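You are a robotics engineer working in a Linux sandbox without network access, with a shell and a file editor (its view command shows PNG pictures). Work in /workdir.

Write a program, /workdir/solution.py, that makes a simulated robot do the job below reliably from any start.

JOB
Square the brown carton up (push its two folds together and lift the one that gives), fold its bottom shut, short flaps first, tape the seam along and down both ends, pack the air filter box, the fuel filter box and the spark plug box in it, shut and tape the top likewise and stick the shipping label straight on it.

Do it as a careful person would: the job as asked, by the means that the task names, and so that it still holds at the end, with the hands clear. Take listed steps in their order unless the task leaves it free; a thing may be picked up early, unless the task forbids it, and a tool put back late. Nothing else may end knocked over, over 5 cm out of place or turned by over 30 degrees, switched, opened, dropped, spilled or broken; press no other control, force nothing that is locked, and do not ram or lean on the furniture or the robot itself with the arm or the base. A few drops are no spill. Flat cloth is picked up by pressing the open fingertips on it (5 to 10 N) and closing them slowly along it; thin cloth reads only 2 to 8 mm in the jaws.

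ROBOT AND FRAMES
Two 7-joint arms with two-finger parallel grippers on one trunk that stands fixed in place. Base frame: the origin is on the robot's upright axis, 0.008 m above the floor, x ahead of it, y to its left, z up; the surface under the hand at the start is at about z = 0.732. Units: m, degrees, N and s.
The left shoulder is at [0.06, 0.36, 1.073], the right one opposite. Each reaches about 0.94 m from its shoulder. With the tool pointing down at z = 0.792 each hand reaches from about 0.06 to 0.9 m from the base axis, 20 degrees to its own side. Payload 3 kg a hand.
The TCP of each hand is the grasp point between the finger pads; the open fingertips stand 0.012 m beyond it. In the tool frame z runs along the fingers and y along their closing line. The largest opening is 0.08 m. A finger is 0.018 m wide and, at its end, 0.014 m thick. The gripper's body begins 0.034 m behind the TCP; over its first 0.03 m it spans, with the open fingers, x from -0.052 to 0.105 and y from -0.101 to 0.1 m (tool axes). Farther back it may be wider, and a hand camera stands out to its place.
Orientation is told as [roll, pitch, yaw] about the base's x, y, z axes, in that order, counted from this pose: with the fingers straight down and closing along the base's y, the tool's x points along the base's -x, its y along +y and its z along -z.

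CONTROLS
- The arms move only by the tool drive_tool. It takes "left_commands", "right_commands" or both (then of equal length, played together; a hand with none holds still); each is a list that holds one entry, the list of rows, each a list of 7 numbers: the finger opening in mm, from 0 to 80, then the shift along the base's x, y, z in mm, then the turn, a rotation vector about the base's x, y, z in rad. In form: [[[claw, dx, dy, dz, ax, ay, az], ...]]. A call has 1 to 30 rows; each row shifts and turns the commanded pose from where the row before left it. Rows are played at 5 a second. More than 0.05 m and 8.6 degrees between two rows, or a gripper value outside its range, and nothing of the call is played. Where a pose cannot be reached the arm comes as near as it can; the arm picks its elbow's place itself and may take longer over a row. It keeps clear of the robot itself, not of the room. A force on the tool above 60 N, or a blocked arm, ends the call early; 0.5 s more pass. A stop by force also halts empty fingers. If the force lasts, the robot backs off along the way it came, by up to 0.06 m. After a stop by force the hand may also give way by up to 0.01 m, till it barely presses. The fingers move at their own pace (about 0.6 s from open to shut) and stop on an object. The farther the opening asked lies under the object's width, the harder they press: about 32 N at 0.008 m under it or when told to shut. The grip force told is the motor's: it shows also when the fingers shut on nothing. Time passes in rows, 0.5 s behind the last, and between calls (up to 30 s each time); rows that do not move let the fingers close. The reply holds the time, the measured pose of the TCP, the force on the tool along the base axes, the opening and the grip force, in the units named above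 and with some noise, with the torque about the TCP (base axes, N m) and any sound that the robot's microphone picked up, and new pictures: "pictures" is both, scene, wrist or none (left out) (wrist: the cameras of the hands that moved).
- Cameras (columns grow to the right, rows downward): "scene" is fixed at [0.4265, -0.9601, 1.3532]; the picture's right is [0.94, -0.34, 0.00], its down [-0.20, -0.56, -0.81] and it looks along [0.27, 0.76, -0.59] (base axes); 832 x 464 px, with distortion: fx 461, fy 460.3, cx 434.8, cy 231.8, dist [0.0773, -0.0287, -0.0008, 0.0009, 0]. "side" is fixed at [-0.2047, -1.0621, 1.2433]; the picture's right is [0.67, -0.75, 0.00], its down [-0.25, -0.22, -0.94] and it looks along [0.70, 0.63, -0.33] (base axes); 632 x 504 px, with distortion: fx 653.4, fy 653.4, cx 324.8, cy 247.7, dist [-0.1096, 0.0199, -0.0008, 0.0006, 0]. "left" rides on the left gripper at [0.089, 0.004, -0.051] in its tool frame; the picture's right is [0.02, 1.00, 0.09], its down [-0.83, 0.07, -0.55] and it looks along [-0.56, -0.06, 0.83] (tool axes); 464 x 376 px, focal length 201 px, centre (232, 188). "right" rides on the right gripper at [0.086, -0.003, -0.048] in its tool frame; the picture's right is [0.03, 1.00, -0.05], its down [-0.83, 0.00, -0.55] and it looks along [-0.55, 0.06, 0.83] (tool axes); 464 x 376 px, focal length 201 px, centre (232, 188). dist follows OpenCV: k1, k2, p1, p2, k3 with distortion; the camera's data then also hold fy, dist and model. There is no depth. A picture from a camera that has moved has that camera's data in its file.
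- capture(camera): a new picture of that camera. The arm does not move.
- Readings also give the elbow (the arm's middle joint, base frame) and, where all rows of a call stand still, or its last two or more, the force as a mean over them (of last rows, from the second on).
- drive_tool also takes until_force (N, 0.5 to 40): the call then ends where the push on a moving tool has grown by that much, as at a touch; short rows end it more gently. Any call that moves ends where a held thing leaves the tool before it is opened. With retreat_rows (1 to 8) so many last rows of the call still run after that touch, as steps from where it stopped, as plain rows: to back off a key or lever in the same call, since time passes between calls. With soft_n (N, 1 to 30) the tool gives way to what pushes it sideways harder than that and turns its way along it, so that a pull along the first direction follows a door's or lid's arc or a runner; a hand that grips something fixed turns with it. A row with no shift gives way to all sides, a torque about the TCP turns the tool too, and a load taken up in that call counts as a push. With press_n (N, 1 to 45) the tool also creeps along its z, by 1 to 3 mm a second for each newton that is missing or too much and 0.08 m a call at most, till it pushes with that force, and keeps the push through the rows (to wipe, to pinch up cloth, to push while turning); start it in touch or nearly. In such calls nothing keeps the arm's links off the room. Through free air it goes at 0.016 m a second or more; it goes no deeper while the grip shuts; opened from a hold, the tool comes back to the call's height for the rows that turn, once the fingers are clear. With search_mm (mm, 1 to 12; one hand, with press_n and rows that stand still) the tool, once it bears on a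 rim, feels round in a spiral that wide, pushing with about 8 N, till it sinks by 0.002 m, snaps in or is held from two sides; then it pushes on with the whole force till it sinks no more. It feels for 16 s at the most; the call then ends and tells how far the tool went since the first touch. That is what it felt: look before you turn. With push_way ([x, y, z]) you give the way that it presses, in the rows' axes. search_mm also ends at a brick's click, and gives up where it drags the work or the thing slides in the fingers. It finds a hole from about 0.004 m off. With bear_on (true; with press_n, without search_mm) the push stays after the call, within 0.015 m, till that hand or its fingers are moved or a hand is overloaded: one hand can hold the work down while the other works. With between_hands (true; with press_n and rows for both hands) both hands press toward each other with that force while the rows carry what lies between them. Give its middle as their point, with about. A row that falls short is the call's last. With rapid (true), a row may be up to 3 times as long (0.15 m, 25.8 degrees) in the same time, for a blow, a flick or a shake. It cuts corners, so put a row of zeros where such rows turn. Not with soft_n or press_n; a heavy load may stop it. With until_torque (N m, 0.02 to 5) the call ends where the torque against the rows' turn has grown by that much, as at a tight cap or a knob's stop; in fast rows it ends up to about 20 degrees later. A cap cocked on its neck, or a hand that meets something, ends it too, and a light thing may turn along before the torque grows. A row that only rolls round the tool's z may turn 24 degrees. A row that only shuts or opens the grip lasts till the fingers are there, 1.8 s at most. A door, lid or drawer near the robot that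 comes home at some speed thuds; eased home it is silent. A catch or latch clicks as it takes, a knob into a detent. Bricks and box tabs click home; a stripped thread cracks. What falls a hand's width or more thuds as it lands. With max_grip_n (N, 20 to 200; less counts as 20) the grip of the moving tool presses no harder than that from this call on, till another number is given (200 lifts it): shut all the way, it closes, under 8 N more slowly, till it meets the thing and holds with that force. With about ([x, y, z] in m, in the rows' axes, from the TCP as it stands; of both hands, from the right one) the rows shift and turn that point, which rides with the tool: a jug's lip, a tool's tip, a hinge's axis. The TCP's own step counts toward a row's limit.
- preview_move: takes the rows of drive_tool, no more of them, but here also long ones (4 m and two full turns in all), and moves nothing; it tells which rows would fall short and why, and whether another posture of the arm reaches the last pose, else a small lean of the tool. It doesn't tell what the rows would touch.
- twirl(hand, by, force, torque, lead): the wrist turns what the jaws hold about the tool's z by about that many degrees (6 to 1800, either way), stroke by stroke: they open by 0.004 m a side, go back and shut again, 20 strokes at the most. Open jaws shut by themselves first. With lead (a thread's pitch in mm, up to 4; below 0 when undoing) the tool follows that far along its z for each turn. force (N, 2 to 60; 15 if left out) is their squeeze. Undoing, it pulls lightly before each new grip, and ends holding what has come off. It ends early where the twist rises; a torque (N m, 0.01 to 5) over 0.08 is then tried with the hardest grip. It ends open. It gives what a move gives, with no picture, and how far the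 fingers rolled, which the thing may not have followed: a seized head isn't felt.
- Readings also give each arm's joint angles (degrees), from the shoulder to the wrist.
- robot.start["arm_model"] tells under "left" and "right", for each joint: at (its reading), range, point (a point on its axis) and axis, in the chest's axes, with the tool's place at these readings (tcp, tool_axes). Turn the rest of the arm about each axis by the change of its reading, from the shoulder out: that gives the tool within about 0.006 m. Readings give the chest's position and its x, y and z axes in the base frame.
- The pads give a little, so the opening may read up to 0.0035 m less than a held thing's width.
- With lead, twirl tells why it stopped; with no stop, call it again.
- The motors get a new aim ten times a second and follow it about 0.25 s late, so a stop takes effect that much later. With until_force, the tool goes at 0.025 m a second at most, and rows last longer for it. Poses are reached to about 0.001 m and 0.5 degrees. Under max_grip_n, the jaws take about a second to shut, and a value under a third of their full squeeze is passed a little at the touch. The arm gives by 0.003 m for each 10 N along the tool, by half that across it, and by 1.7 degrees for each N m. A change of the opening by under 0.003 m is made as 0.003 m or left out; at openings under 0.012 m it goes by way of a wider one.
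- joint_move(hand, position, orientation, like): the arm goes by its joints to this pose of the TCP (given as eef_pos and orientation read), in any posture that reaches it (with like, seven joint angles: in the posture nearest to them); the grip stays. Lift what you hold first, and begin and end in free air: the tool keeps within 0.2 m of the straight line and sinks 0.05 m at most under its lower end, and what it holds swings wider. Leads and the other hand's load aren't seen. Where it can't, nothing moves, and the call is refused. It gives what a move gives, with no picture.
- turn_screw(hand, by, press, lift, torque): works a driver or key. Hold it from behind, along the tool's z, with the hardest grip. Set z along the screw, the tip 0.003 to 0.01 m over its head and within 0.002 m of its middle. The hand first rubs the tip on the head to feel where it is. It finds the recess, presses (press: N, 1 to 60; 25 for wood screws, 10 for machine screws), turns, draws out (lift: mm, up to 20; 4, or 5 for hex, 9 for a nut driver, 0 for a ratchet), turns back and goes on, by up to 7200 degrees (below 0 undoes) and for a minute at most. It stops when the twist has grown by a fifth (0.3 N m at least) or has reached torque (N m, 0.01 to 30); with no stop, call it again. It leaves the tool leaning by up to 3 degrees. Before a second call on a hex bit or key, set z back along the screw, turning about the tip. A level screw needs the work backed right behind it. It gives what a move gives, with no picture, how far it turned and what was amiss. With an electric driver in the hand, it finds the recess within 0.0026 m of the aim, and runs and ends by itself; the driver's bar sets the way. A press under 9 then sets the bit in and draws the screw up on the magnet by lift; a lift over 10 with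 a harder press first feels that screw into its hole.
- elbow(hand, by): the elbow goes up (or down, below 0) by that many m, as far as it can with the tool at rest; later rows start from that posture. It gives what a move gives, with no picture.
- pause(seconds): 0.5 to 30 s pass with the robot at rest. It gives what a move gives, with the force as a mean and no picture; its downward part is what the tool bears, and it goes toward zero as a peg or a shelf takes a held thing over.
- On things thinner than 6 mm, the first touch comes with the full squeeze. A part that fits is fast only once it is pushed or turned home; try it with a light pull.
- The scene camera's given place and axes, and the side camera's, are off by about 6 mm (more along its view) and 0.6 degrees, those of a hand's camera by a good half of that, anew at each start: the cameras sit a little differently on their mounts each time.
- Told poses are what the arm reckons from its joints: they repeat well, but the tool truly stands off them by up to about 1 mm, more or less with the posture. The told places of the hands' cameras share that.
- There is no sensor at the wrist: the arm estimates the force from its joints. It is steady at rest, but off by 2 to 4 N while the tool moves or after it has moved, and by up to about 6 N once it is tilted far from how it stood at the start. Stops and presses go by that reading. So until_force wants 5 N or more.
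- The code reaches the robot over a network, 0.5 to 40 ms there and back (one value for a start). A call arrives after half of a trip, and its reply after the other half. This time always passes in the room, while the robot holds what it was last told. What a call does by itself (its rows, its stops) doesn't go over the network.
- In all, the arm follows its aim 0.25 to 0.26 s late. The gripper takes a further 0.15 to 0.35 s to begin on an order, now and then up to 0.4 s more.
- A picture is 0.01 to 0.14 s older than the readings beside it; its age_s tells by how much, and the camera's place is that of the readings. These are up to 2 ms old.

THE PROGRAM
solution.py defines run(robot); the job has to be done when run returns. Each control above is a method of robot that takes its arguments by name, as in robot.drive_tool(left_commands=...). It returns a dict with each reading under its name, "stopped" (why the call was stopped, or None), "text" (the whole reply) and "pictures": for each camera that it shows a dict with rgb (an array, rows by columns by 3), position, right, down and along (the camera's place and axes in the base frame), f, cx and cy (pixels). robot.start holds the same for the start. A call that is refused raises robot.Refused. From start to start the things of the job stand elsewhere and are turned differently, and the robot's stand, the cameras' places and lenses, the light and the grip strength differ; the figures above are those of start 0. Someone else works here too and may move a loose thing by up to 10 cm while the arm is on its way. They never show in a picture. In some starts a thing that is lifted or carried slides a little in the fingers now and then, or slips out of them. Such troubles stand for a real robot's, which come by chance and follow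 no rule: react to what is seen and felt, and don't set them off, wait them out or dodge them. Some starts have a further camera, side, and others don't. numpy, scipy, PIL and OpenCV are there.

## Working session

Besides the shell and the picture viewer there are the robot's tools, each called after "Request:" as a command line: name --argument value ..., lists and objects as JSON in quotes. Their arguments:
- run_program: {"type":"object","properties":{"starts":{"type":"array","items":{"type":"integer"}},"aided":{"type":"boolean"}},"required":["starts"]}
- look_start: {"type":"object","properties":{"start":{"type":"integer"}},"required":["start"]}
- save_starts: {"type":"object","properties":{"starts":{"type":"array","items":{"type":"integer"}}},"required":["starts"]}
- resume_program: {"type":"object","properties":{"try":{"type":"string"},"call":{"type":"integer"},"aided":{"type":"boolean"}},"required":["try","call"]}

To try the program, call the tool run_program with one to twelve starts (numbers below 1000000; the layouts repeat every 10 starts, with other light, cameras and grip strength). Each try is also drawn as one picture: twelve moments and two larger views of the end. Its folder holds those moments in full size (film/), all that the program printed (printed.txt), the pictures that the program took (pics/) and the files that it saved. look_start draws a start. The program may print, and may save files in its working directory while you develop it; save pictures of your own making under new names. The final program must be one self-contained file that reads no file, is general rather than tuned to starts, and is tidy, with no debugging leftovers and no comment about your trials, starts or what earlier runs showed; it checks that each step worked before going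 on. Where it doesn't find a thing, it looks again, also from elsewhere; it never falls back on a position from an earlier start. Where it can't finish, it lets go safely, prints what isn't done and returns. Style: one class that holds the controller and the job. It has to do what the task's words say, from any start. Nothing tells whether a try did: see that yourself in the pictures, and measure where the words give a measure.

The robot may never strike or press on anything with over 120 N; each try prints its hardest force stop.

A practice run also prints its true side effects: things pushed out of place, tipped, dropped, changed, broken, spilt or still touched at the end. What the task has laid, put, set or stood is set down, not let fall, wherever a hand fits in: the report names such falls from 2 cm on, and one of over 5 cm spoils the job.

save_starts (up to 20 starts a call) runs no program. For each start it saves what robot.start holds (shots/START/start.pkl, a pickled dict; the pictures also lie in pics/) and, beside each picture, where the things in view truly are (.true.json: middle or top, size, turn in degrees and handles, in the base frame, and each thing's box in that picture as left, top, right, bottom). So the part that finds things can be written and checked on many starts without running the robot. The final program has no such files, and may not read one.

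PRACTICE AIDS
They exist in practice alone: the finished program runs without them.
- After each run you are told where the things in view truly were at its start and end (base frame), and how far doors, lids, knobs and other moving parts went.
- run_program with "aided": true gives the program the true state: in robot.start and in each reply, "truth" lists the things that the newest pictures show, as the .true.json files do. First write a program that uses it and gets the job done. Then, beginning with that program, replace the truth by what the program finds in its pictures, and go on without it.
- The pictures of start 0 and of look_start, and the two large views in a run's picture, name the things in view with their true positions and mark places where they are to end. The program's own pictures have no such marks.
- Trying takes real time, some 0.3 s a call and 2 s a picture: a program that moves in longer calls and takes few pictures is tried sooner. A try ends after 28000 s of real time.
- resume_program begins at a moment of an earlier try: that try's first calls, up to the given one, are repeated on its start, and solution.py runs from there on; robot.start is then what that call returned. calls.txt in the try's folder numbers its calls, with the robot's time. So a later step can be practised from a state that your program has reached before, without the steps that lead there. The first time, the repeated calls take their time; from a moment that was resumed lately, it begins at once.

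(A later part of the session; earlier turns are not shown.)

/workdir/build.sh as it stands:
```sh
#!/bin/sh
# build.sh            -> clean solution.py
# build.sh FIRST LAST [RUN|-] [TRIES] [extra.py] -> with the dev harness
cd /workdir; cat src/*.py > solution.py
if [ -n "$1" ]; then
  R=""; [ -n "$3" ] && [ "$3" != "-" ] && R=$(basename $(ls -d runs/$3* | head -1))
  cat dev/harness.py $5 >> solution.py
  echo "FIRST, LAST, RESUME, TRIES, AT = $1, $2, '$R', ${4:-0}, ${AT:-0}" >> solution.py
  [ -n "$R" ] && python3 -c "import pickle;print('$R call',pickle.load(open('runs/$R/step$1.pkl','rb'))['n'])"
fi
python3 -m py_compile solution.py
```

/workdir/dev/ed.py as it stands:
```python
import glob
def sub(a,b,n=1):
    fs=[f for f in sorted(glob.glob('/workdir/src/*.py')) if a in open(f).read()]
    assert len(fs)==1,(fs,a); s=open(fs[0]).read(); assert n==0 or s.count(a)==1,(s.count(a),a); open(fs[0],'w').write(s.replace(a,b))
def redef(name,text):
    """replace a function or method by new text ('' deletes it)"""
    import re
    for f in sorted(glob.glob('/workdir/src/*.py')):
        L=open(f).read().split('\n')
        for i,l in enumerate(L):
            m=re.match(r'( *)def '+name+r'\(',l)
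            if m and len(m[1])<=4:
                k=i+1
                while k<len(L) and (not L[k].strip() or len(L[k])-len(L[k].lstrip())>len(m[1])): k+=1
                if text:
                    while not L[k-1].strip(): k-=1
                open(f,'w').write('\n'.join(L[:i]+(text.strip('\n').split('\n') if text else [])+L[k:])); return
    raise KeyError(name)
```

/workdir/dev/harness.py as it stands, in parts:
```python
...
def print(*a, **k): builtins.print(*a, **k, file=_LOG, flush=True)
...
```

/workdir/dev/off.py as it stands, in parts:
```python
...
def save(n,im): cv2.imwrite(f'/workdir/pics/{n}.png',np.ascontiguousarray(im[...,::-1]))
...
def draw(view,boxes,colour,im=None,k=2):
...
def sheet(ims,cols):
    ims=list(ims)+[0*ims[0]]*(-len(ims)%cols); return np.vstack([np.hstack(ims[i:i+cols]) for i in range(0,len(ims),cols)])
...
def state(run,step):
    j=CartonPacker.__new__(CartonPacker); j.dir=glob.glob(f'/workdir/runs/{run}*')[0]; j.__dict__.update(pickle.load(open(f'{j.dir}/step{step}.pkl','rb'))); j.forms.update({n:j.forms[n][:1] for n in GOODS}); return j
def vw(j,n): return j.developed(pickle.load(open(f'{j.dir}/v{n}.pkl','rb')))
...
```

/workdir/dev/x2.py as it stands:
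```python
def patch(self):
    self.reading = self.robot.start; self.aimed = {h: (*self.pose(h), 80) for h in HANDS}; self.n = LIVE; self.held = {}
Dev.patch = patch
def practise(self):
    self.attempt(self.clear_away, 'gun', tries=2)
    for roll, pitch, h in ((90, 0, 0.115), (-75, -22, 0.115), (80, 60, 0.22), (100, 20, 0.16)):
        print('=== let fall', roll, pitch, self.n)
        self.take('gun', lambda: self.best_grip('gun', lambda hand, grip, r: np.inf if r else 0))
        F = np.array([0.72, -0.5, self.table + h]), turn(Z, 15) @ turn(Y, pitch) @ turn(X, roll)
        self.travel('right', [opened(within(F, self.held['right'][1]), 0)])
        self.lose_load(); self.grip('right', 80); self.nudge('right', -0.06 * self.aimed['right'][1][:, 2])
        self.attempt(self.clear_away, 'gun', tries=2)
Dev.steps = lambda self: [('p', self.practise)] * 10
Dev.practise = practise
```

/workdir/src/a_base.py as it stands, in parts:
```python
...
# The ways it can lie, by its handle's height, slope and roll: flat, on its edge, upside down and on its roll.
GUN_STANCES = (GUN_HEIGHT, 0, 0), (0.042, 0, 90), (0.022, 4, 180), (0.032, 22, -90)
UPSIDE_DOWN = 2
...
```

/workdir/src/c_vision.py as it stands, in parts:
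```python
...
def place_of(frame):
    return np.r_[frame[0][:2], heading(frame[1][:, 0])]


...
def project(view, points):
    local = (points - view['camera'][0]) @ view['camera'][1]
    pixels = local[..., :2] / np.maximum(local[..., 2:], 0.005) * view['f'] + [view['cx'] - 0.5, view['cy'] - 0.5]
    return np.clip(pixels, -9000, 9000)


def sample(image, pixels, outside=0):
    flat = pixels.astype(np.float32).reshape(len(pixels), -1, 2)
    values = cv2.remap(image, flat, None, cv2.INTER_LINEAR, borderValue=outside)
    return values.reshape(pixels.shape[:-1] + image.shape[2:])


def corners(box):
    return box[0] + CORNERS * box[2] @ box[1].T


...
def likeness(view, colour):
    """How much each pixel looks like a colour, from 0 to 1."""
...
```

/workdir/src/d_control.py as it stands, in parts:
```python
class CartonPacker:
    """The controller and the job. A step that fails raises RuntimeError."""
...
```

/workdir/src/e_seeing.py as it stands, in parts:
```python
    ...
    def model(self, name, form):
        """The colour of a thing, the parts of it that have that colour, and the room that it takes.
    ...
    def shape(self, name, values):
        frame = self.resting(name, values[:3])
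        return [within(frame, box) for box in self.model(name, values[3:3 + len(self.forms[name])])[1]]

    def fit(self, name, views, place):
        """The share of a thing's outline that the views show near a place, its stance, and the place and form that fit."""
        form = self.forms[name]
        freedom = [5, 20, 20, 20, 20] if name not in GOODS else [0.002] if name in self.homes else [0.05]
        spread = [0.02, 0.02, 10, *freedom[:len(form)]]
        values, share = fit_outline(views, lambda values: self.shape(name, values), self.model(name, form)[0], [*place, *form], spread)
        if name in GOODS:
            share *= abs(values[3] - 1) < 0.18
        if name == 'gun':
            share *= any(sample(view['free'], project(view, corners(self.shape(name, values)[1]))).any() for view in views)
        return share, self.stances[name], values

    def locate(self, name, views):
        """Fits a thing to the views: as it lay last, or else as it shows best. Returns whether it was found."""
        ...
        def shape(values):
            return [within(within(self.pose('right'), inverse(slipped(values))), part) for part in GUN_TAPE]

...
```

```bash
cd /workdir && cat src/h_job.py | head -c 29000
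```

```text
    # ------------------------------------------------------------ the job

    def survey(self):
        views = self.balance_colours(self.overview())
        self.find_all(views)
        spot = next(self.free_places(np.array([0.6, -0.1, self.table]), 0.045))
        hand = 'left' if spot[1] > 0 else 'right'
        probes = [(hand, (TIP * Z, turn(Z, yaw) @ TOOL_DOWN, 15), 0) for yaw in range(-90, 90, 30)]
        probe = probes[self.grip_costs(probes, (spot, np.eye(3)), self.obstacles()).argmin()][1]
        self.travel(hand, [shifted(probe, spot + 0.03 * Z)])
        self.table = self.touch(hand, -0.06 * Z)[2] - TIP
        self.nudge(hand, 0.06 * Z)
        self.find('carton', views)
        self.calibrate_cameras()
        self.find_all(self.overview())

    def make_room(self):
        self.choose_places()
        for name in sorted(('gun', *GOODS), key=lambda name: self.handiness(name, self.frames[name])):
            if self.awkwardness(name, self.frames[name]) > 0.8:
                self.attempt(self.clear_away, name)

    def slide_carton(self):
        """Draws the flat carton to where both arms reach its folds."""
        work = squaring_work()
        presses = [(hand, pressing(x * X + 3 * CARD * Z, 90, lean, 80), abs(x - WIDTH / 2) * 5 + lean / 100)
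                   for hand in HANDS for x in (0.035, WIDTH / 2, 0.115) for lean in (0, 20)]
        for _ in range(5):
            now, goal = self.frames['carton'], self.squaring_place
            if apart(now, goal) < 0.03 and self.burden(now, *work)[0] < self.burden(goal, *work)[0] + 0.4:
                return
            if not self.drag('carton', goal, presses, 8):
                self.make_room()

    def square_up(self):
        self.find('carton')
        if self.forms['carton'][0] < 6 and apart(self.frames['carton'], self.squaring_place) > 0.03:
            self.make_room()
            self.slide_carton()
        angle = self.forms['carton'][0]
        paths = placed(self.frames['carton'], raising_paths(min(angle, 89)))
        outward = {hand: -SIDE[hand] * self.frames['carton'][1] @ X for hand in HANDS}
        self.travel_both({hand: [shifted(path[0], 0.008 * outward[hand] + 0.06 * Z)] + path for hand, path in paths.items()})
        self.move({hand: [shifted(path[0], 0.008 * outward[hand] + 0.008 * Z)] for hand, path in paths.items()})
        for hand in HANDS if angle < 6 else ['left']:
            lowest = min((self.aimed[hand][1] @ [x, 0, TIP])[2] for x in (-TIP_HALF, TIP_HALF))
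            error = self.touch(hand, -0.025 * Z)[2] + lowest - self.table
            paths[hand] = [shifted(point, error * Z) for point in paths[hand]]
            self.nudge(hand, 0.005 * Z)
        self.move({hand: path[:3] for hand, path in paths.items()}, step=0.003, hold=1)
        self.move({hand: path[2:] for hand, path in paths.items()}, step=0.014, hold=1)
        self.move({'left': [shifted(paths['left'][-1], out * outward['left'] + up * Z) for out, up in ((0.015, 0.015), (0.06, 0.16), (0.2, 0.24))]})
        beyond = [at_lifted_fold(a, 0, 0.006 * sin(a)) for a in (*range(95, 131, 5), 133)]
        self.move(placed(self.frames['carton'], {'right': beyond}), step=0.02)
        self.call('pause', seconds=30)
        self.move(placed(self.frames['carton'], {'right': [at_lifted_fold(a, 0, 0.004) for a in (*range(130, 94, -5), 92)]}), step=0.02, hold=1)
        self.nudge('right', 0.06 * Z, step=0.01)
        self.note('carton', self.frames['carton'], [88])
        self.find('carton')
        if abs(self.forms['carton'][0] - 90) > 7:
            raise RuntimeError('the carton has not stayed square')

    def tip_over(self, axis, half, begin, first_roll, height, goal, end):
        """Clamps the carton between the hands at a point, gives it a quarter turn, and sets that point down in a goal frame."""
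        frame = self.frames['carton']
        start = placed(frame, clamping_paths(axis, half, [(begin, first_roll, gap) for gap in (0.03, 0.012, -0.008)]))
        turning = joined(*[placed(blend(frame, goal, share), clamping_paths(axis, half, [
            ((begin + (end - begin) * share) * LEVEL + height * Z, first_roll - 90 * share, -0.008)])) for share in np.linspace(0, 1, 21)])
        finish = placed(goal, clamping_paths(axis, half, [(end + 0.0005 * Z, first_roll - 90, gap) for gap in (-0.008, 0.012, 0.03)]))
        self.travel_both(joined(start, turning, finish))
        free = {hand: self.force(hand) for hand in HANDS}
        self.move(start, step=0.006, hold=2)
        if sum((free[hand] - self.force(hand)) @ frame[1] @ axis * SIDE[hand] for hand in HANDS) < 10:
            raise RuntimeError('the hands do not feel the carton between them')
        self.move(turning, step=0.014)
        self.move(finish, step=0.007)

    def stand_on_flaps(self):
        """Stands the tube up with its bottom flaps on top."""
        if not self.middle:
            angle = self.forms['carton'][0]
            goal = within(self.work_place, (0 * X, turn(Z, -QUARTER_TURN)))
            self.tip_over(X, ON_END, WIDTH / 2 * cos(angle) * X + ON_SIDE * Z, 20, 0.17, goal, ON_FLAPS * Z)
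            self.middle = ON_FLAPS
            self.note('carton', goal, [angle, 0, 0, 0, 0])
        self.find('carton')

    def carry_carton(self, goal, angle):
        """Takes the carton by its long flaps to a place, and sets its walls to an angle on the way."""
        frame, (now, *flaps) = self.frames['carton'], self.forms['carton']
        skew = WIDTH / 2 * (cos(now) - cos(angle))

        def pinch(share, rise, opening):
            paths = pinching_paths(self.middle, flaps[::2], rise, opening)
            return placed(blend(frame, goal, share), {hand: [shifted(path[0], -SIDE[hand] * skew * share * X)] for hand, path in paths.items()})

        carrying = joined(*[pinch(share, 0.003, 0) for share in np.linspace(0, 1, 20)])
        self.travel_both(joined(pinch(0, 0.04, 40), carrying))
        if self.move(pinch(0, 0, 40), until_force=8):
            raise RuntimeError('a finger came down on a flap')
        self.move(pinch(0, 0, 0), hold=2, max_grip_n=20)
        if min(map(self.gap, HANDS)) < 0.001:
            raise RuntimeError('the fingers missed a flap')
        self.move(carrying, hold=2)
        for rise, opening in ((0, 0), (0, 40), (0.04, 40)):
            self.move(pinch(1, rise, opening), hold=1)
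        self.note('carton', goal, [angle, *flaps])
        self.find('carton')

    def drag_carton(self, goal):
        self.drag('carton', goal, [(hand, on_lid(self.middle, x, 0, 0), -3 * x) for hand in HANDS for x in (0, -0.05)], 11)

    def bring_carton(self, goal):
        """Sees to it that the standing carton is at a place: by its long flaps while they are open, or else by its lid."""
        for _ in range(4):
            if apart(self.frames['carton'], goal) < 0.025:
                return
            if max(self.forms['carton'][1::2]) < 20:
                self.carry_carton(goal, self.forms['carton'][0])
            else:
                self.drag_carton(goal)

    def turn_lengthwise(self):
        """Turns the tube to its place and trues its corners."""
        for _ in range(4):
            if apart(self.frames['carton'], self.work_place) > 0.012 or abs(self.forms['carton'][0] - 90) > 1.2:
                self.carry_carton(self.work_place, 90)

    def work_flaps(self, make_paths, *legs, dwell=0):
        """Takes both hands to the first stage of some work on two flaps and through its legs, resting before the last."""
        paths = [placed(self.frames['carton'], make_paths(self.middle, stages)) for stages in legs]
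        self.travel_both(joined(*paths))
        for leg in paths[:-1]:
            if self.move(leg, until_force=24):
                raise RuntimeError('a flap does not give')
        self.call('pause', seconds=dwell)
        self.move(paths[-1], step=0.012, slack=0.03)

    def spread_long_flaps(self):
        """Bends the long flaps outward, so that the hands get in between them."""
        self.bring_carton(self.work_place)
        angle, *flaps = self.forms['carton']
        if max(flaps[::2]) > -35:
            inside = -0.014 - FLAP * sin(max(*flaps[::2], 0))
            self.work_flaps(long_flap_paths, [(inside, 0.095, 20), (inside, 0.05, 20)] + [pulling_out(a) for a in range(0, 91, 10)],
                            [pulling_out(a) for a in range(80, 29, -10)] + [(0.03, 0.13, 20)], dwell=20)
            self.note('carton', self.frames['carton'], [angle, -50, flaps[1], -50, flaps[3]])
            self.find('carton')
            if max(self.forms['carton'][1::2]) > -35:
                raise RuntimeError('a long flap has not stayed out')

    def fold_short_flaps(self):
        """Bends the short flaps far enough in for them to spring back to level."""
        self.spread_long_flaps()
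        angle, *flaps = self.forms['carton']
        first = min(*flaps[1::2], 60)
        fold = [(a, np.interp(a, (0, 90), (0.05, 0.03)), 0) for a in np.linspace(first, 155, 17)]
        self.work_flaps(short_flap_paths, [(first, 0.1, 0.01), (first, 0.05, 0.01)] + fold,
                        [(a, 0.03, 0) for a in range(145, 69, -10)] + [(20, 0.1, 0)], dwell=30)
        self.note('carton', self.frames['carton'], [angle, flaps[0], 90, flaps[2], 90])
        self.find('carton')
        if min(self.forms['carton'][2::2]) < 78:
            raise RuntimeError('a short flap has not stayed down')

    def fold_long_flaps(self):
        self.bring_carton(self.work_place)
        angle, *flaps = self.forms['carton']
        fold = [pushing_in(a) for a in np.linspace(min(flaps[::2]) - 12, 98, 16)]
        self.work_flaps(long_flap_paths, [(fold[0][0] + 0.03, 0.09, 45), (fold[0][0] + 0.02, *fold[0][1:])] + fold,
                        [pushing_in(a) for a in range(90, 29, -10)] + [(0.05, 0.12, 30)], dwell=25)
        self.note('carton', self.frames['carton'], [angle, 50, 90, 50, 90])
        self.find('carton')
        if min(self.forms['carton'][1::2]) < 38:
            raise RuntimeError('a long flap has not stayed in')

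    def view_carton(self, hand, eye, target, body=None):
        """A view whose places are told from the middle of the lid."""
        origin, axes = shifted(self.frames['carton'], (self.middle + LID) * Z)
        return self.view_from(hand, origin + axes @ eye, origin + axes @ target, None if body is None else axes @ body)

    def gun_path(self, *stages):
        grip = opened(self.held['right'][1], 0)
        return placed(self.frames['carton'], {'right': [within(gun_at(self.middle, *stage), grip) for stage in stages]})

    def lid_path(self, *stages):
        return placed(self.frames['carton'], {'left': [on_lid(self.middle, *stage) for stage in stages]})

    def fetch_gun(self):
        self.clear_away('gun')
        self.bring_carton(self.work_place)
        self.gun_rest = self.frames['gun']
        self.take('gun', lambda: self.best_grip('gun', lambda hand, grip, reluctance: np.inf if reluctance else 0))
        self.travel('right', self.gun_path((0.15, 0.075, 96), (0.15, -0.05, 96), (-0.05, 0, 40), (-0.122, -0.045, 40))['right'])
        self.find('carton', [self.view_carton('left', eye, -0.06 * Z) for eye in ((-0.12, 0.2, 0.16), (-0.24, 0.02, 0.15))])
        if apart(self.frames['carton'], self.work_place) > 0.035:
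            raise RuntimeError('the carton has been moved')
        self.check_gun_grip([self.view_carton('left', (-0.1, 0.01, 0.2), (0.15, 0, 0.11), Z)])

    def press_roller(self, stage, axis, give):
        """Presses the roller on, along x (axis 0) or down (1), till the arm or the grip gives and the tape is heard. Returns where it bears."""
        stage, lid, gap = list(stage), shifted(self.frames['carton'], (self.middle + LID) * Z), self.gap('right')
        for left in reversed(range(7)):
            stage[axis] += give
            self.move(self.gun_path(stage), step=0.004, hold=1)
            gun = within(inverse(lid), within(self.pose('right'), inverse(self.held['right'][1])))
            reached = (gun[0] + gun[1] @ GUN_ROLLER)[2 * axis]
            if 'rip' in self.heard or not left:
                if self.gap('right') > gap + 0.0008:
                    return stage[axis] - give
                if (stage[axis] - reached) / give > 0.55:
                    return reached
            stage[axis] = reached
        raise RuntimeError('the roller has not met the carton')

    def lay_tape(self):
        """Draws tape up the far end, along the seam and down the near end, while the left hand holds the flaps down."""
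        self.travel('left', self.lid_path((-0.08, 0, 0.05))['left'])
        self.move(self.lid_path((-0.08, 0, -0.0127)), step=0.008, hold=1)
        self.note('carton', self.frames['carton'], [self.forms['carton'][0], 90, 90, 90, 90])
        self.confirm_carton()
        self.move(self.gun_path((0.152, 0.04, 96), (0.147, -TAPE_END, 96)))
        self.heard = ''
        far = self.press_roller((ON_END + ROLLER_RADIUS, -TAPE_END, 96), 0, -0.009)
        self.move(self.gun_path(*[(far + x, rise, 96) for x, rise in (
            (-0.01, -TAPE_END), (-0.01, -0.003), (-0.007, 0.006), (-0.01, 0.013), (-0.019, 0.014))]), step=0.005)
        if 'rip' not in self.heard:
            raise RuntimeError('the tape has not taken hold')
        top = self.press_roller((far - 0.024, ROLLER_RADIUS, 96), 1, -0.004)
        self.move(self.gun_path((far - 0.026, top - 0.004, 96), (0.017, top - 0.004, 96)), step=0.005)
        self.move(self.lid_path((-0.08, 0, 0.04), (-0.08, 0.2, 0.05)), step=0.015)
        self.move(self.gun_path(*np.linspace((0.017, top - 0.004, 96), (-0.053, top - 0.007, 40), 25)))
        self.travel('left', self.lid_path((0.04, 0.17, 0.055, 26))['left'])
        self.move(self.lid_path((0.04, 0.05, 0.025, 26)))
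        self.move(self.lid_path((0.04, 0.05, -0.011, 26)), step=0.005, hold=1)
        near = far - 2 * (ON_END + ROLLER_RADIUS)
        self.move(self.gun_path(*[(near + x, top + rise, 40) for x, rise in (
            (0.01, -0.007), (0, -0.004), (-0.009, -0.008), (-0.009, -0.018))]), step=0.004)
        self.heard = ''
        wall = self.press_roller((near, -0.011, 40), 0, 0.008)
        self.move(self.gun_path((wall + 0.008, -0.012, 40), (wall + 0.008, 0.002 - TAPE_END, 40)), step=0.004)
        for slope in range(48, 73, 6):
            if not self.heard.endswith('snap'):
                self.move(self.gun_path((wall, -TAPE_END, slope)), swing=2, hold=2)
        self.move(self.gun_path((near - 0.034, -0.045, 60)), step=0.005)
        self.move(self.lid_path((0.04, 0.05, 0.04, 26), (0, 0.25, 0.06, 26)), step=0.02)

    def lay_gun_down(self, frame):
        if self.held:
            self.put('right', frame)
        else:
            self.find('gun')
        for _ in range(3):
            if self.stances['gun'] or self.handiness('gun', self.frames['gun']) > IMPOSSIBLE:
                self.park('gun')
            if apart(self.frames['gun'], frame) > 0.03:
                self.relocate('gun', frame)

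    def tape_shows(self):
        """Whether the long flaps lie shut and a strip stands out from the card along the seam and down both ends."""
        views = [self.view_carton(hand, (-0.2 * SIDE[hand], 0, 0.11), -0.08 * SIDE[hand] * X) for hand in HANDS]
        self.find('carton', views)
        origin, axes = shifted(self.frames['carton'], (self.middle + LID) * Z)
        for line in [np.linspace(-0.1 * X, 0.1 * X, 21)] + [np.linspace((x, 0, -0.012), (x, 0, -0.04), 8) for x in (-ON_END, ON_END)]:
            points, shows = origin + (line[:, None] + np.outer((-0.04, -0.01, 0.01, 0.04), Y)) @ axes.T, False
            for view in views if line[0, 2] == 0 else [views[int(line[0, 0] > 0)]]:
                tone = sample(cv2.blur(view['tones'], (5, 3)), project(view, points))
                shows |= np.linalg.norm(tone[:, [1, 2]] - tone[:, [0, 3]], axis=-1).min(1) > 0.05
            if shows.mean() < 0.7:
                return False
        return min(self.forms['carton'][1::2]) > 80

    def tape_seam(self):
        self.attempt(self.fetch_gun)
        self.lay_tape()
        self.attempt(self.lay_gun_down, self.gun_rest)
        if not self.tape_shows():
            raise RuntimeError('the tape does not lie as it should')

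    def turn_over(self):
        self.find('carton')
        if self.middle == ON_FLAPS:
            self.bring_carton(self.work_place)
        angle = self.forms['carton'][0]
        for stance, (begin, roll, height, end), middle, form in (
                (ON_FLAPS, (ON_FLAPS * Z, 45, 0.185, ON_END * Z), ON_END, [angle, 90, 90, 90, 90]),
                (ON_END, (ON_END * Z - 0.035 * X, 62, 0.16, (LID + 0.035) * Z), LID, [180 - angle, 0, 0, 0, 0])):
            if self.middle == stance:
                self.tip_over(-Y, ON_SIDE, begin, roll, height, self.work_place, end)
                self.middle = middle
                self.note('carton', self.work_place, form)
                self.find('carton')

    def in_carton_frame(self, name):
        return (corners(self.boxes[name][0]) - self.frames['carton'][0]) @ self.frames['carton'][1]

    def packing_path(self, name, hand, grip):
        under = self.boxes['air filter box'][0][2][2] * 2 if name == 'fuel filter box' else 0.005
        facing = 0 * X, turn(Z, 180 * (grip[1][0, 0] < 0))
        return [within(within(self.frames['carton'], pose), within(facing, opened(grip, self.aimed[hand][2])))
                for pose in packing_poses(name, hand, 2 * CARD + under)]

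    def stowed(self, name):
        """Whether a box lies in the carton, under its rim, clear of the short flaps' swing and of the next box's place."""
        x, _, z = self.in_carton_frame(name).T
        depth = LID + SHORT_CREASE - z
        return (self.in_carton(self.frames[name][0]) and depth.min() > 0 and np.hypot(END_WALL - np.abs(x), depth).min() > FLAP - 0.012
                and (name != 'spark plug box' or x.max() < -0.019))

    def pack(self, name):
        def bias(hand, grip, reluctance):
            return np.inf if reluctance else easiest(hand, self.packing_path(name, hand, grip))[1].max()

        self.find(name)
        if self.stowed(name) and self.handiness(name, self.frames[name]) > IMPOSSIBLE:
            return
        if self.stances[name] or not self.in_carton(self.frames[name][0]):
            self.park(name, 1.5)
        self.bring_carton(self.work_place)
        hand = self.take(name, lambda: self.best_grip(name, bias))
        grip = self.held[hand][1]
        self.travel(hand, self.packing_path(name, hand, grip))
        self.find('carton', [self.picture(hand)])
        path = self.packing_path(name, hand, grip)
        self.travel(hand, path)
        if self.move({hand: path}, step=0.01, swing=3, until_force=9) and apart(self.aimed[hand], path[-1]) > 0.012:
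            raise RuntimeError(f'the {name} met something on its way in')
        self.let_go(hand, 2000 * self.boxes[name][0][2][1] + 11)
        self.note(name, self.resting(name, place_of(within(self.aimed[hand], inverse(grip)))))
        self.move({hand: [opened(shifted(point, 0.025 * Z), self.aimed[hand][2]) for point in path[:0:-1]]}, step=0.01, swing=4)
        self.move({hand: [opened(path[0], 80)]})
        self.find(name, [self.picture(hand)])
        if not self.stowed(name):
            raise RuntimeError(f'the {name} does not lie well in the carton')

    def label_place(self):
        return within(self.frames['carton'], LABEL_PLACE)

    def clear_feeder(self):
        """Draws the shut carton aside if it stands where a hand has to go under the label."""
        def gap(place):
            return clearance(filled(within(self.frames['feeder'], PEELING_ROOM)),
                             [within(level_frame(*place, self.table), block((LENGTH, WIDTH, 2 * LID)))])

        self.find('feeder')
        for _ in range(4):
            now = place_of(self.frames['carton'])
            if gap(now) < 0.015:
                goal = self.best_place_for(labelling_work(), [now + y * Y for y in np.arange(-0.2, 0.21, 0.04)],
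                                           lambda place: np.linalg.norm((place - now) / (0.5, 0.5, 30)) + (max(0.04 - gap(place), 0) / 0.015) ** 2)
                self.drag_carton(goal)

    def peel_label(self):
        """Takes the label off its feeder by its free end."""
        def cost(choice):
            hand, way = choice
            return max(self.grip_costs([(hand, point, 0) for point in path], frame, self.obstacles(name)).max() for name, frame, path in (
                ('feeder', self.frames['feeder'], peeling_path(way)), ('carton', self.label_place(), laying_path(way)))) - 0.15 * way * SIDE[hand]

        for _ in range(4):
            hand, way = min(itertools.product(HANDS, (1, -1)), key=cost)
            top = self.frames['feeder'][0] + FEEDER[2] * Z
            self.find('feeder', [self.view_from(hand, top + 0.2 * Z - 0.08 * X, top)])
            planned = self.frames['feeder']
            self.travel(hand, [within(planned, point) for point in peeling_path(way)])
            self.find('feeder', [self.picture(hand)])
            if apart(planned, self.frames['feeder']) < 0.008:
                break
        path = [within(self.frames['feeder'], point) for point in peeling_path(way)]
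        if self.move({hand: path[:3]}, until_force=10):
            raise RuntimeError('the fingers met the feeder')
        self.grip(hand, 0, 20)
        self.move({hand: path[3:]}, step=0.006)
        if self.fit('feeder', [self.picture(hand)], place_of(self.frames['feeder']))[0] > 0.7:
            raise RuntimeError('the label is still on its feeder')
        self.held[hand] = 'label', label_grip(0.01 - LABEL[0] / 2, 0, 32, 0, way)

    def pinning_pose(self, hand, place):
        """The pose on the label's far end that leaves the other arm the most room to draw back."""
        pins = pinning_grips(hand)
        holder = arm_spheres(OTHER[hand], self.joints(OTHER[hand])[None])[0, :-4]
        holder = np.vstack([holder, holder - np.r_[0.08 * place[1][:, 0], 0]])
        joints = easiest(hand, [within(place, pin) for _, pin, _ in pins])[0]
        near = np.maximum(0.08 - separation(arm_spheres(hand, joints)[:, :-4], holder), 0)
        return within(place, pins[np.argmin(self.grip_costs(pins, place, self.obstacles('carton')) + (near / 0.04) ** 2)][1])

    def stick_label(self):
        """Lays the label on the lid, where the other hand pins it while the fingers are peeled off its glue."""
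        for hand, (_, grip) in list(self.held.items()):
            other, laying = OTHER[hand], laying_path(np.sign(grip[1][1, 0]))
            self.travel(hand, [within(self.label_place(), point) for point in laying])
            self.find('carton', [self.view_carton(other, (0, -0.22 * SIDE[hand], 0.2), 0 * X)])
            place = self.label_place()
            self.move({hand: [within(place, point) for point in laying]}, step=0.005)
            pin = self.pinning_pose(other, place)
            over = shifted(pin, 0.045 * Z)
            self.travel(other, [shifted(over, 0.1 * SIDE[other] * Y), over, pin])
            self.move({other: [over]})
            self.move({other: [shifted(pin, -0.004 * Z)]}, step=0.004, hold=1)
            self.let_go(hand, 16)
            self.nudge(hand, place[1] @ [-0.06, 0, 0], step=0.003)
            self.nudge(hand, place[1] @ [-0.08, 0, 0.05], step=0.01, slack=0.1)
            self.move({other: [over]}, step=0.005)
        self.note('label', self.label_place())

    def press_label(self):
        hand = 'left' if self.frames['label'][0][1] > 0 else 'right'
        self.retire(OTHER[hand])
        presses = [within(self.frames['label'], (x * X + (TIP + rise) * Z, TOOL_DOWN, 36)) for x in (0.04, 0, -0.04) for rise in (0.04, -0.007, 0.02)]
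        self.travel(hand, presses)
        for i in range(0, len(presses), 3):
            self.move({hand: presses[i:i + 2]}, step=0.006, hold=3)
            self.move({hand: presses[i + 2:i + 3]}, step=0.006)
        views = [self.view_carton(hand, (0, 0.03 * SIDE[hand], 0.24), 0 * X)]
        self.find('carton', views)
        if not self.locate('label', views) or not self.in_carton(self.frames['label'][0]):
            raise RuntimeError('the label does not show on the lid')
        if abs(wrap(place_of(self.frames['label'])[2] - place_of(self.frames['carton'])[2])) > 8:
            self.flaws.append('sticking the label on straight')

    def tidy_up(self):
        self.lay_gun_down(self.homes['gun'])
        for hand in HANDS:
            self.retire(hand)

    def steps(self):
        return [('finding the things', self.survey),
                ('making room', self.make_room),
                ('drawing the carton near', self.slide_carton),
                ('checking the cameras', self.calibrate_cameras),
                ('squaring the carton up', self.square_up),
                ('standing it bottom up', self.stand_on_flaps),
                ('turning it lengthwise', self.turn_lengthwise),
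                ('folding the short bottom flaps', self.fold_short_flaps),
                ('folding the long bottom flaps', self.fold_long_flaps),
                ('taping the bottom', self.tape_seam),
                ('turning the carton over', self.turn_over),
                ('opening its top', self.spread_long_flaps),
                *[('packing the ' + name, self.pack, name) for name in GOODS],
                ('folding the short top flaps', self.fold_short_flaps),
                ('folding the long top flaps', self.fold_long_flaps),
                ('taping the top', self.tape_seam),
                ('making way to the label', self.clear_feeder),
                ('peeling the label off', self.peel_label),
                ('sticking it on', self.stick_label),
                ('pressing it down', self.press_label),
                ('putting the tape gun back', self.tidy_up)]

    def run(self):
        steps = self.steps()
        for i, (_, *step) in enumerate(steps):
            try:
                self.attempt(*step)
            except RuntimeError:
                self.flaws += [name for name, *_ in steps[i:]]
                break
        print('Not done: ' + ', '.join(self.flaws) if self.flaws else 'The carton is packed, taped and labelled.')


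def run(robot):
    CartonPacker(robot).run()
```

```bash
cd /workdir && cat src/h_job.py | tail -c +29001; cat sm.sh; ls runs | tail -12
```

```text
#!/bin/sh
# short summary of runs: troubles only
cd /workdir; N=${1:-$(ls runs | tail -1 | cut -c1-3)}
for R in runs/${N}*; do echo "== $R $(tail -n 2 $R/printed.txt | cut -c1-200)"; awk '/^STEP/{s=$2; next} /^  \[[0-9]+\] / && !/NOT FOUND/ {next} /heard: snap.\]/{next} /joint_move was refused/{next} {gsub(/  +/," "); gsub(/out of reach, approached as far as the arm can/,"OOR"); print s":"substr($0,1,170)}' $R/log.txt | head -${2:-14}; done
098_start33
099_start33
100_start31
100_start34
100_start35
100_start37
100_start38
100_start39
101_start34
102_start35
103_start35
104_start35
```

```bash
cd /workdir && cut -c1-200 runs/104_start35/log.txt | head -40; cat > /tmp/a.py <<'E'
exec(open('/workdir/dev/off.py').read())
j=state('100_start35',9); j.dir=glob.glob('/workdir/runs/104*')[0]
import os
ns=sorted(int(f[1:-4]) for f in os.listdir(j.dir) if f[0]=='v' and f.endswith('pkl')); print(ns)
j.stances['gun']=2
ims=[draw(vw(j,n),j.shape('gun',np.array([0.815,-0.236,163])),None) for n in ns[4:8]]
save('o',sheet(ims,2))
E
python3 /tmp/a.py
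```

```text
STEP 9 p (call 256, t 571, cpu 0)
  [261] gun v[259, 261] [0.0, 0.13, 0.21] NOT FOUND
  [269] gun v[263, 265, 267, 269] [0.0, 0.11, 0.79, 0.23] [  1.009  -0.233 162.198] [] true at [-1.7 -0.3 21.5] yaw -0.2
  [269] drag gun to [  0.809  -0.233 162.198]
  [271] gun v[271] [0.72, 0.68, 0.12, 0.71, 0.11] [  1.012  -0.233 163.316] [] true at [ 1.   0.1 21.5] yaw -1.3
  [281] gun v[281] [0.69, 0.75, 0.1, 0.65, 0.17] [  0.815  -0.236 162.774] [] true at [-0.2 -0.6 29.5] yaw -0.8
  [283] gun v[283] [0.47, 0.96, 0.11, 0.48, 0.16] NOT FOUND
  [287] gun v[285, 287] [0.46, 0.12] NOT FOUND
  [296] gun v[289, 292, 294, 296] [0.57, 0.12, 0.11, 0.57, 0.16] [  0.816  -0.234 163.644] [] true at [ 0.6  1.7 29.5] yaw -1.6
  [298] gun v[298] [0.5, 0.93, 0.12, 0.49, 0.21] NOT FOUND
  [302] gun v[300, 302] [0.48, 0.12] NOT FOUND
  [311] gun v[304, 307, 309, 311] [0.57, 0.14, 0.11, 0.57, 0.14] [  0.816  -0.234 163.627] [] true at [ 0.3  1.8 29.5] yaw -1.6
  [313] gun v[313] [0.38, 0.89, 0.1, 0.45, 0.16] NOT FOUND
  [317] gun v[315, 317] [0.49, 0.14] NOT FOUND
  [326] gun v[319, 322, 324, 326] [0.55, 0.13, 0.13, 0.55, 0.19] [  0.816  -0.235 163.587] [] true at [ 0.3  1.5 29.5] yaw -1.6
  [328] gun v[328] [0.43, 0.89, 0.1, 0.44, 0.17] NOT FOUND
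  [332] gun v[330, 332] [0.47, 0.12] NOT FOUND
  [341] gun v[334, 337, 339, 341] [0.58, 0.13, 0.07, 0.58, 0.16] [  0.816  -0.235 163.333] [] true at [ 0.6  1.1 29.5] yaw -1.3
  [343] gun v[343] [0.47, 0.88, 0.09, 0.5, 0.16] NOT FOUND
  [347] gun v[345, 347] [0.49, 0.12] NOT FOUND
  [356] gun v[349, 352, 354, 356] [0.56, 0.14, 0.1, 0.56, 0.15] [  0.816  -0.234 163.674] [] true at [ 0.4  1.9 29.5] yaw -1.7
  [358] gun v[358] [0.47, 0.93, 0.11, 0.46, 0.18] NOT FOUND
  [362] gun v[360, 362] [0.48, 0.12] NOT FOUND
  [371] gun v[364, 367, 369, 371] [0.54, 0.14, 0.1, 0.54, 0.14] [  0.816  -0.235 163.521] [] true at [ 0.5  1.1 29.5] yaw -1.5
clear_away: the gun does not stay where it is seen
  [377] gun v[375, 377] [0.45, 0.15] NOT FOUND
  [385] gun v[379, 381, 383, 385] [0.56, 0.13, 0.08, 0.56, 0.15] [  0.816  -0.235 163.602] [] true at [ 0.6  1.5 29.5] yaw -1.6
  [387] gun v[387] [0.45, 0.93, 0.14, 0.43, 0.2] NOT FOUND
  [391] gun v[389, 391] [0.48, 0.14] NOT FOUND
  [400] gun v[393, 396, 398, 400] [0.55, 0.13, 0.09, 0.55, 0.16] [  0.816  -0.234 163.578] [] true at [ 0.5  1.7 29.5] yaw -1.6
  [402] gun v[402] [0.43, 0.84, 0.11, 0.4, 0.18] NOT FOUND
  [406] gun v[404, 406] [0.48, 0.13] NOT FOUND
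  [414] gun v[408, 410, 412, 414] [0.57, 0.13, 0.12, 0.56, 0.15] [  0.816  -0.234 163.543] [] true at [ 0.7  1.9 29.5] yaw -1.5
  [416] gun v[416] [0.45, 0.93, 0.12, 0.45, 0.16] NOT FOUND
  [420] gun v[418, 420] [0.49, 0.12] NOT FOUND
  [429] gun v[422, 425, 427, 429] [0.6, 0.12, 0.11, 0.6, 0.17] [  0.816  -0.234 163.584] [] true at [ 0.5  1.7 29.5] yaw -1.6
  [431] gun v[431] [0.41, 0.93, 0.12, 0.43, 0.22] NOT FOUND
  [435] gun v[433, 435] [0.5, 0.12] NOT FOUND
  [444] gun v[437, 440, 442, 444] [0.57, 0.13, 0.13, 0.57, 0.14] [  0.816  -0.234 163.691] [] true at [ 0.6  1.8 29.5] yaw -1.7
  [446] gun v[446] [0.47, 0.93, 0.12, 0.47, 0.19] NOT FOUND
[259, 261, 263, 265, 267, 269, 271, 281, 283, 285, 287, 289, 292, 294, 296, 298, 300, 302, 304, 307, 309, 311, 313, 315, 317, 319, 322, 324, 326, 328, 330, 332, 334, 337, 339, 341, 343, 345, 347, 349, 352, 354, 356, 358, 360, 362, 364, 367, 369, 371, 375, 377, 379, 381, 383, 385, 387, 389, 391, 393, 396, 398, 400, 402, 404, 406, 408, 410, 412, 414, 416, 418, 420, 422, 425, 427, 429, 431, 433, 435, 437, 440, 442, 444, 446, 448, 450, 452, 454, 456, 458, 460, 462, 464, 466, 469, 471, 473]
```

View /workdir/pics/o.png

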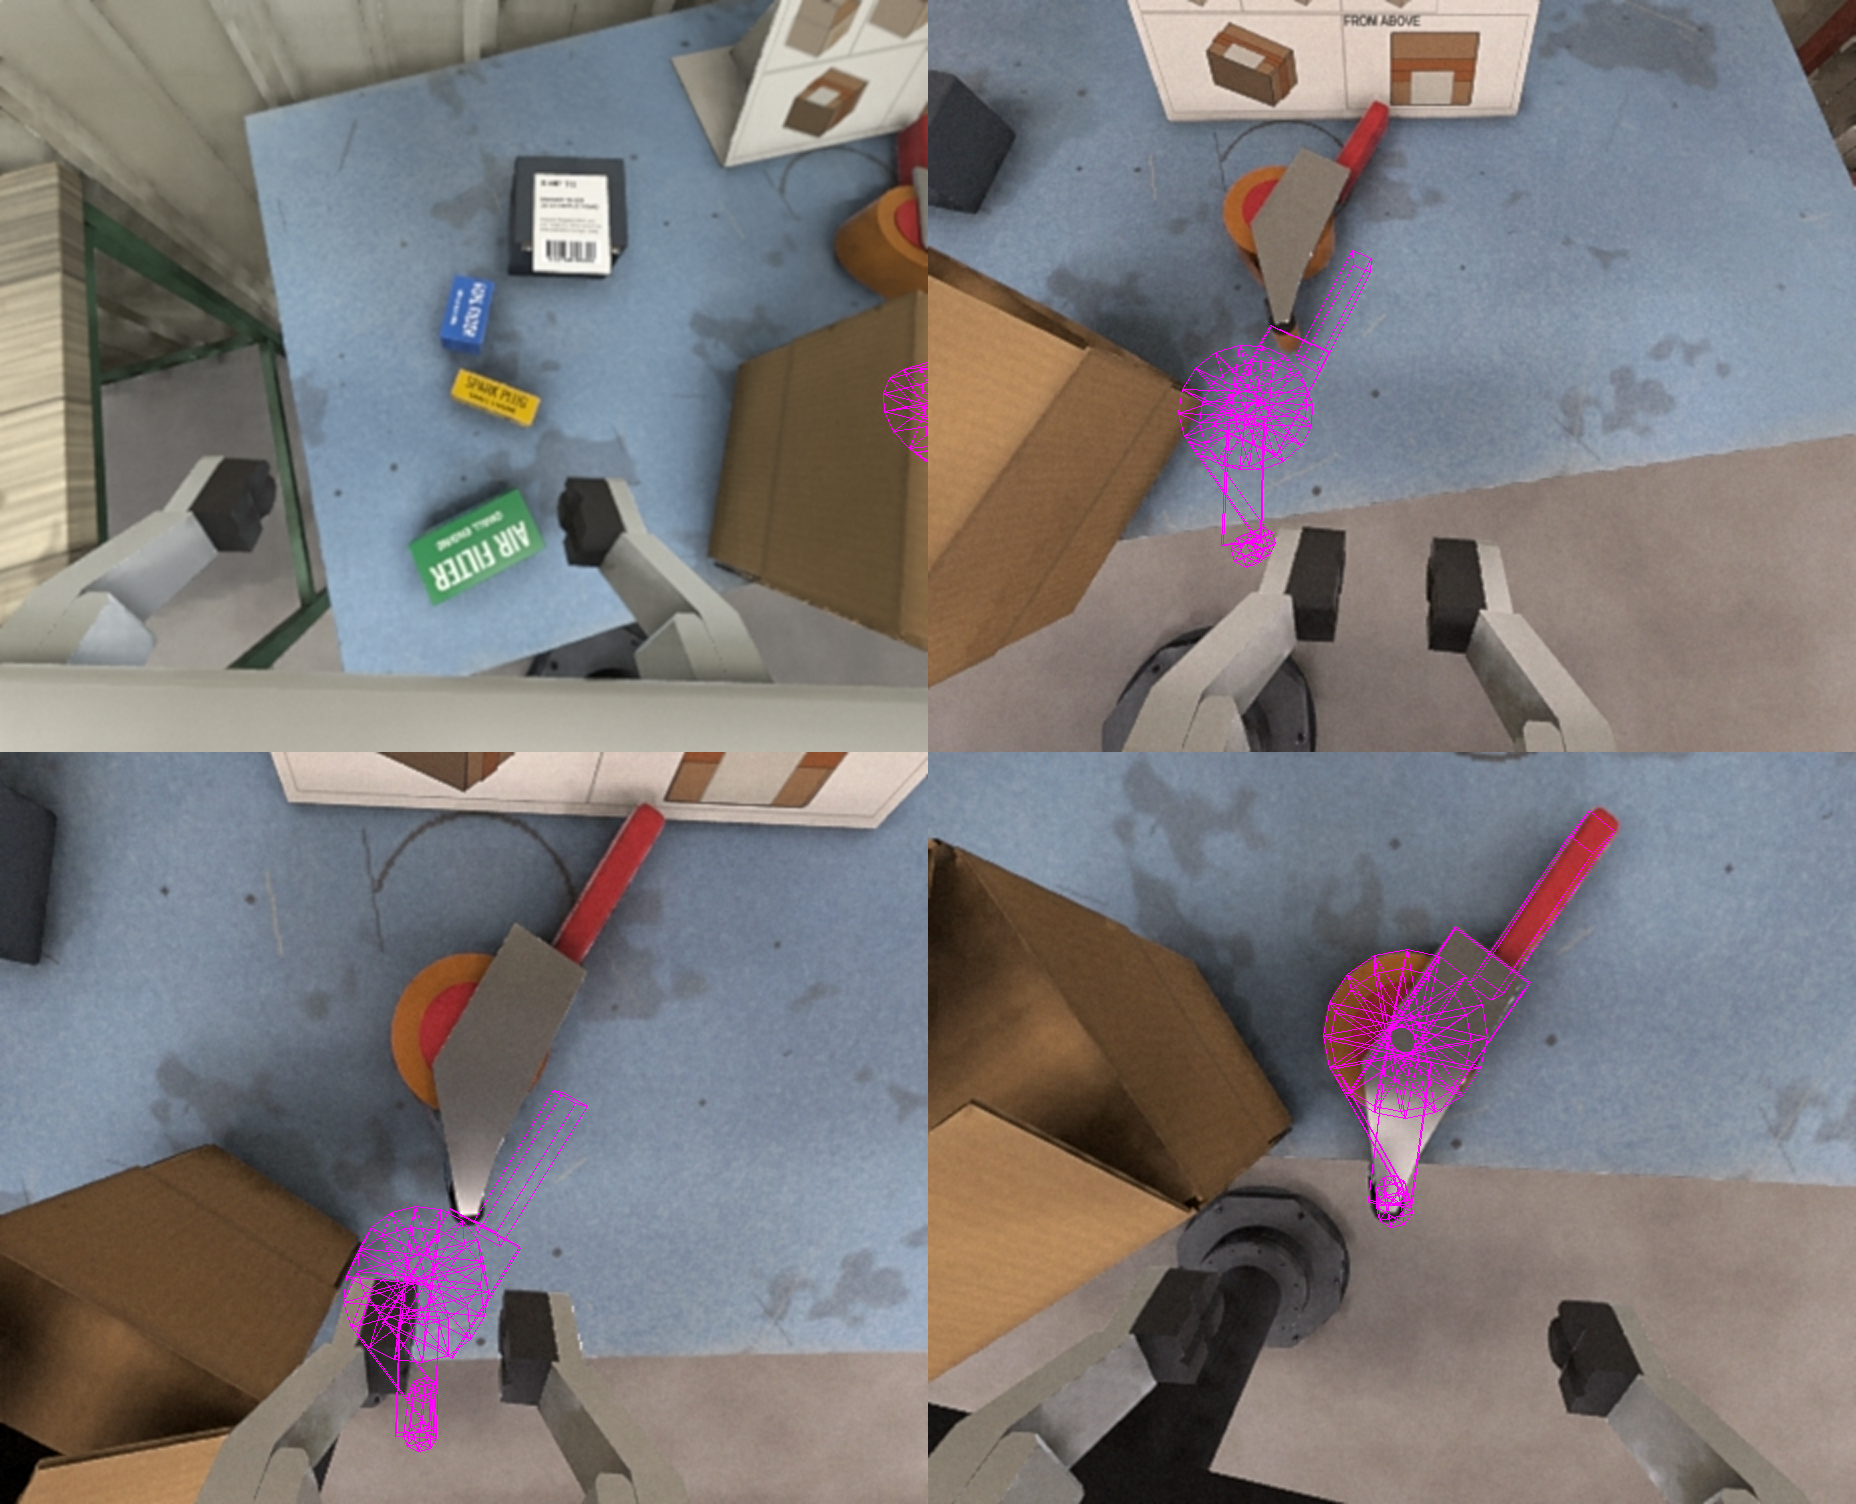

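```bash
cd /workdir && cat > /tmp/e.py <<'E'
exec(open('/workdir/dev/ed.py').read())
sub("(0.042, 0, 90), (0.022, 4, 180)","(0.042, 0, 90), (0.026, 2, 180)")
sub("""            share *= any(sample(view['free'], project(view, corners(self.shape(name, values)[1]))).any() for view in views)
""","""            roll = np.vstack([corners((middle, axes, 0.7 * half)) for middle, axes, half in self.shape(name, values)[1:9]])
            seen, alike = np.sum([[sample(image, project(view, roll)).sum() for image in (view['free'], view['free'] * likeness(view, colour))]
                                  for view in views], axis=0)
            share *= (1.25 if self.stances[name] else 1) * (alike > 0.5 * seen)
""")
sub("""        form = self.forms[name]
        freedom =""","""        form = self.forms[name]
        colour = self.model(name, form)[0]
        freedom =""")
sub("self.shape(name, values), self.model(name, form)[0], [*place, *form], spread)","self.shape(name, values), colour, [*place, *form], spread)")
E
python3 /tmp/e.py; cat > /tmp/a.py <<'E'
exec(open('/workdir/dev/off.py').read())
j=state('100_start35',9); j.dir=glob.glob('/workdir/runs/104*')[0]
_f=CartonPacker.fit
def fit(s,*a):
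    r=_f(s,*a); print(f'({r[1]}:{r[0]:.2f})',end=' '); return r
CartonPacker.fit=fit
for ns in ([263,265,267,269],[271],[281],[283],[285,287],[289,292,294,296],[298],[313]):
    print(ns,end=' '); ok=j.locate('gun',[vw(j,n) for n in ns]); print(ok,j.stances['gun'],place_of(j.frames['gun']))
import re
for run in ('100_start31','100_start38','100_start39','100_start37'):
    j=state(run,1); print(run)
    for l in open(j.dir+'/log.txt'):
        m=re.match(r' +\[\d+\] gun v(\[.*?\]) (\[.*?\])',l)
        if m:
            ok=j.locate('gun',[vw(j,n) for n in eval(m[1])]); print(m[2],'' if ok else 'NO',end='; ')
    print()
E
python3 /tmp/a.py
```

```text
[263, 265, 267, 269] (0:0.00) (0:0.00) (2:0.91) (3:0.28) True 2 [  1.009  -0.236 161.041]
[271] (2:0.85) True 2 [  1.013  -0.233 163.445]
[281] (2:0.00) (0:0.00) (1:0.13) (2:0.82) (3:0.21) True 2 [  0.816  -0.236 162.916]
[283] (2:0.62) (0:0.00) (1:0.14) (2:0.64) (3:0.20) True 2 [  0.813  -0.236 162.223]
[285, 287] (2:0.65) (0:0.00) True 2 [  0.817  -0.234 164.531]
[289, 292, 294, 296] (2:0.87) True 2 [  0.816  -0.235 163.532]
[298] (2:0.60) (0:0.00) (1:0.15) (2:0.59) (3:0.26) True 2 [  0.813  -0.236 162.262]
[313] (2:0.60) (0:0.00) (1:0.13) (2:0.61) (3:0.20) True 2 [  0.813  -0.236 162.277]
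100_start31
(0:0.98) [0.97, 0.16] ; (0:0.98) [0.99] ; (0:0.97) [0.97] ; (0:0.98) [0.96] ; (0:0.96) [0.96] ; (0:0.97) [0.97] ; (0:1.00) [0.98] ; (0:0.97) [0.97] ; (0:0.96) [0.98] ; 
100_start38
(0:0.96) [0.75, 0.23] ; (0:0.96) [0.96] ; (0:0.84) [0.8, 0.8, 0.48] ; (0:0.94) [0.95] ; (0:0.97) [0.97] ; (0:0.84) [0.8, 0.8, 0.38] ; (0:0.94) [0.95] ; (0:0.97) [0.97] ; (0:0.83) [0.8] ; 
100_start39
(0:1.00) [0.99, 0.21] ; (0:1.00) [1.0] ; (0:0.97) [0.97] ; (0:0.97) [0.97] ; (0:0.96) [0.96] ; (0:0.97) [0.97] ; (0:0.96) [0.96] ; (0:0.99) [0.97] ; (0:0.98) [0.97] ; (0:0.97) [0.97] ; (0:1.00) [1.0] ; (0:0.97) [0.97] ; (0:0.97) [0.96] ; (0:0.95) [0.96] ; (0:0.97) [0.98] ; (0:0.97) [0.97] ; (0:0.99) [1.0] ; (0:0.97) [0.97] ; (0:0.97) [0.97] ; (0:0.95) [0.95] ; (0:0.98) [0.97] ; (0:0.96) [0.96] ; (0:0.97) [0.97] ; (0:0.97) [0.97] ; (0:0.96) [0.96] ; (0:0.99) [0.99] ; (0:0.93) [0.95] ; (0:0.97) [0.97] ; (0:0.97) [0.97] ; (0:0.95) [0.98] ; (0:0.96) [0.96] ; (0:0.99) [1.0] ; (0:0.97) [0.97] ; (0:0.96) [0.96] ; (0:1.00) [1.0] ; (0:0.98) [0.97] ; (0:0.97) [0.97] ; (0:0.96) [0.93] ; 
100_start37
(0:0.96) [0.97, 0.16] ; (0:0.93) [0.93] ; (0:0.94) [0.94] ; (0:0.98) [0.98] ; (0:0.36) (0:0.99) (1:0.18) (2:0.06) (3:0.23) [0.99] ; (0:0.97) [0.97] ; (0:1.00) [1.0] ; (0:0.99) [0.99] ; (0:0.96) [0.96] ; (0:0.99) [0.99] ; (0:0.99) [0.99] ; (0:0.96) [0.96] ; (0:1.00) [1.0] ; (0:1.00) [1.0] ; (0:0.95) [0.96] ; (0:0.99) [0.99] ; (0:0.98) [0.98] ; (0:0.96) [0.96] ; (0:1.00) [1.0] ; (0:0.98) [0.98] ; (0:0.96) [0.96] ; (0:1.00) [1.0] ; (0:1.00) [1.0] ; (0:0.96) [0.96] ; (0:1.00) [1.0] ; (0:0.99) [0.99] ; (0:0.96) [0.96] ; (0:1.00) [1.0] ; (0:0.98) [0.98] ; (0:0.97) [0.97] ; (0:0.99) [0.99] ; (0:0.99) [0.99] ; (0:0.96) [0.96] ; (0:1.00) [1.0] ; (0:1.00) [1.0] ; (0:0.96) [0.97] ; (0:0.99) [0.99] ; (0:1.00) [1.0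] ; (0:0.97) [0.97] ; (0:1.00) [1.0] ; (0:0.99) [0.98] ; 
```

```bash
cd /workdir && ./build.sh 9 9 100_start35 1 dev/x2.py; echo "LIVE = 256" >> solution.py
```

```text
100_start35 call 241
```

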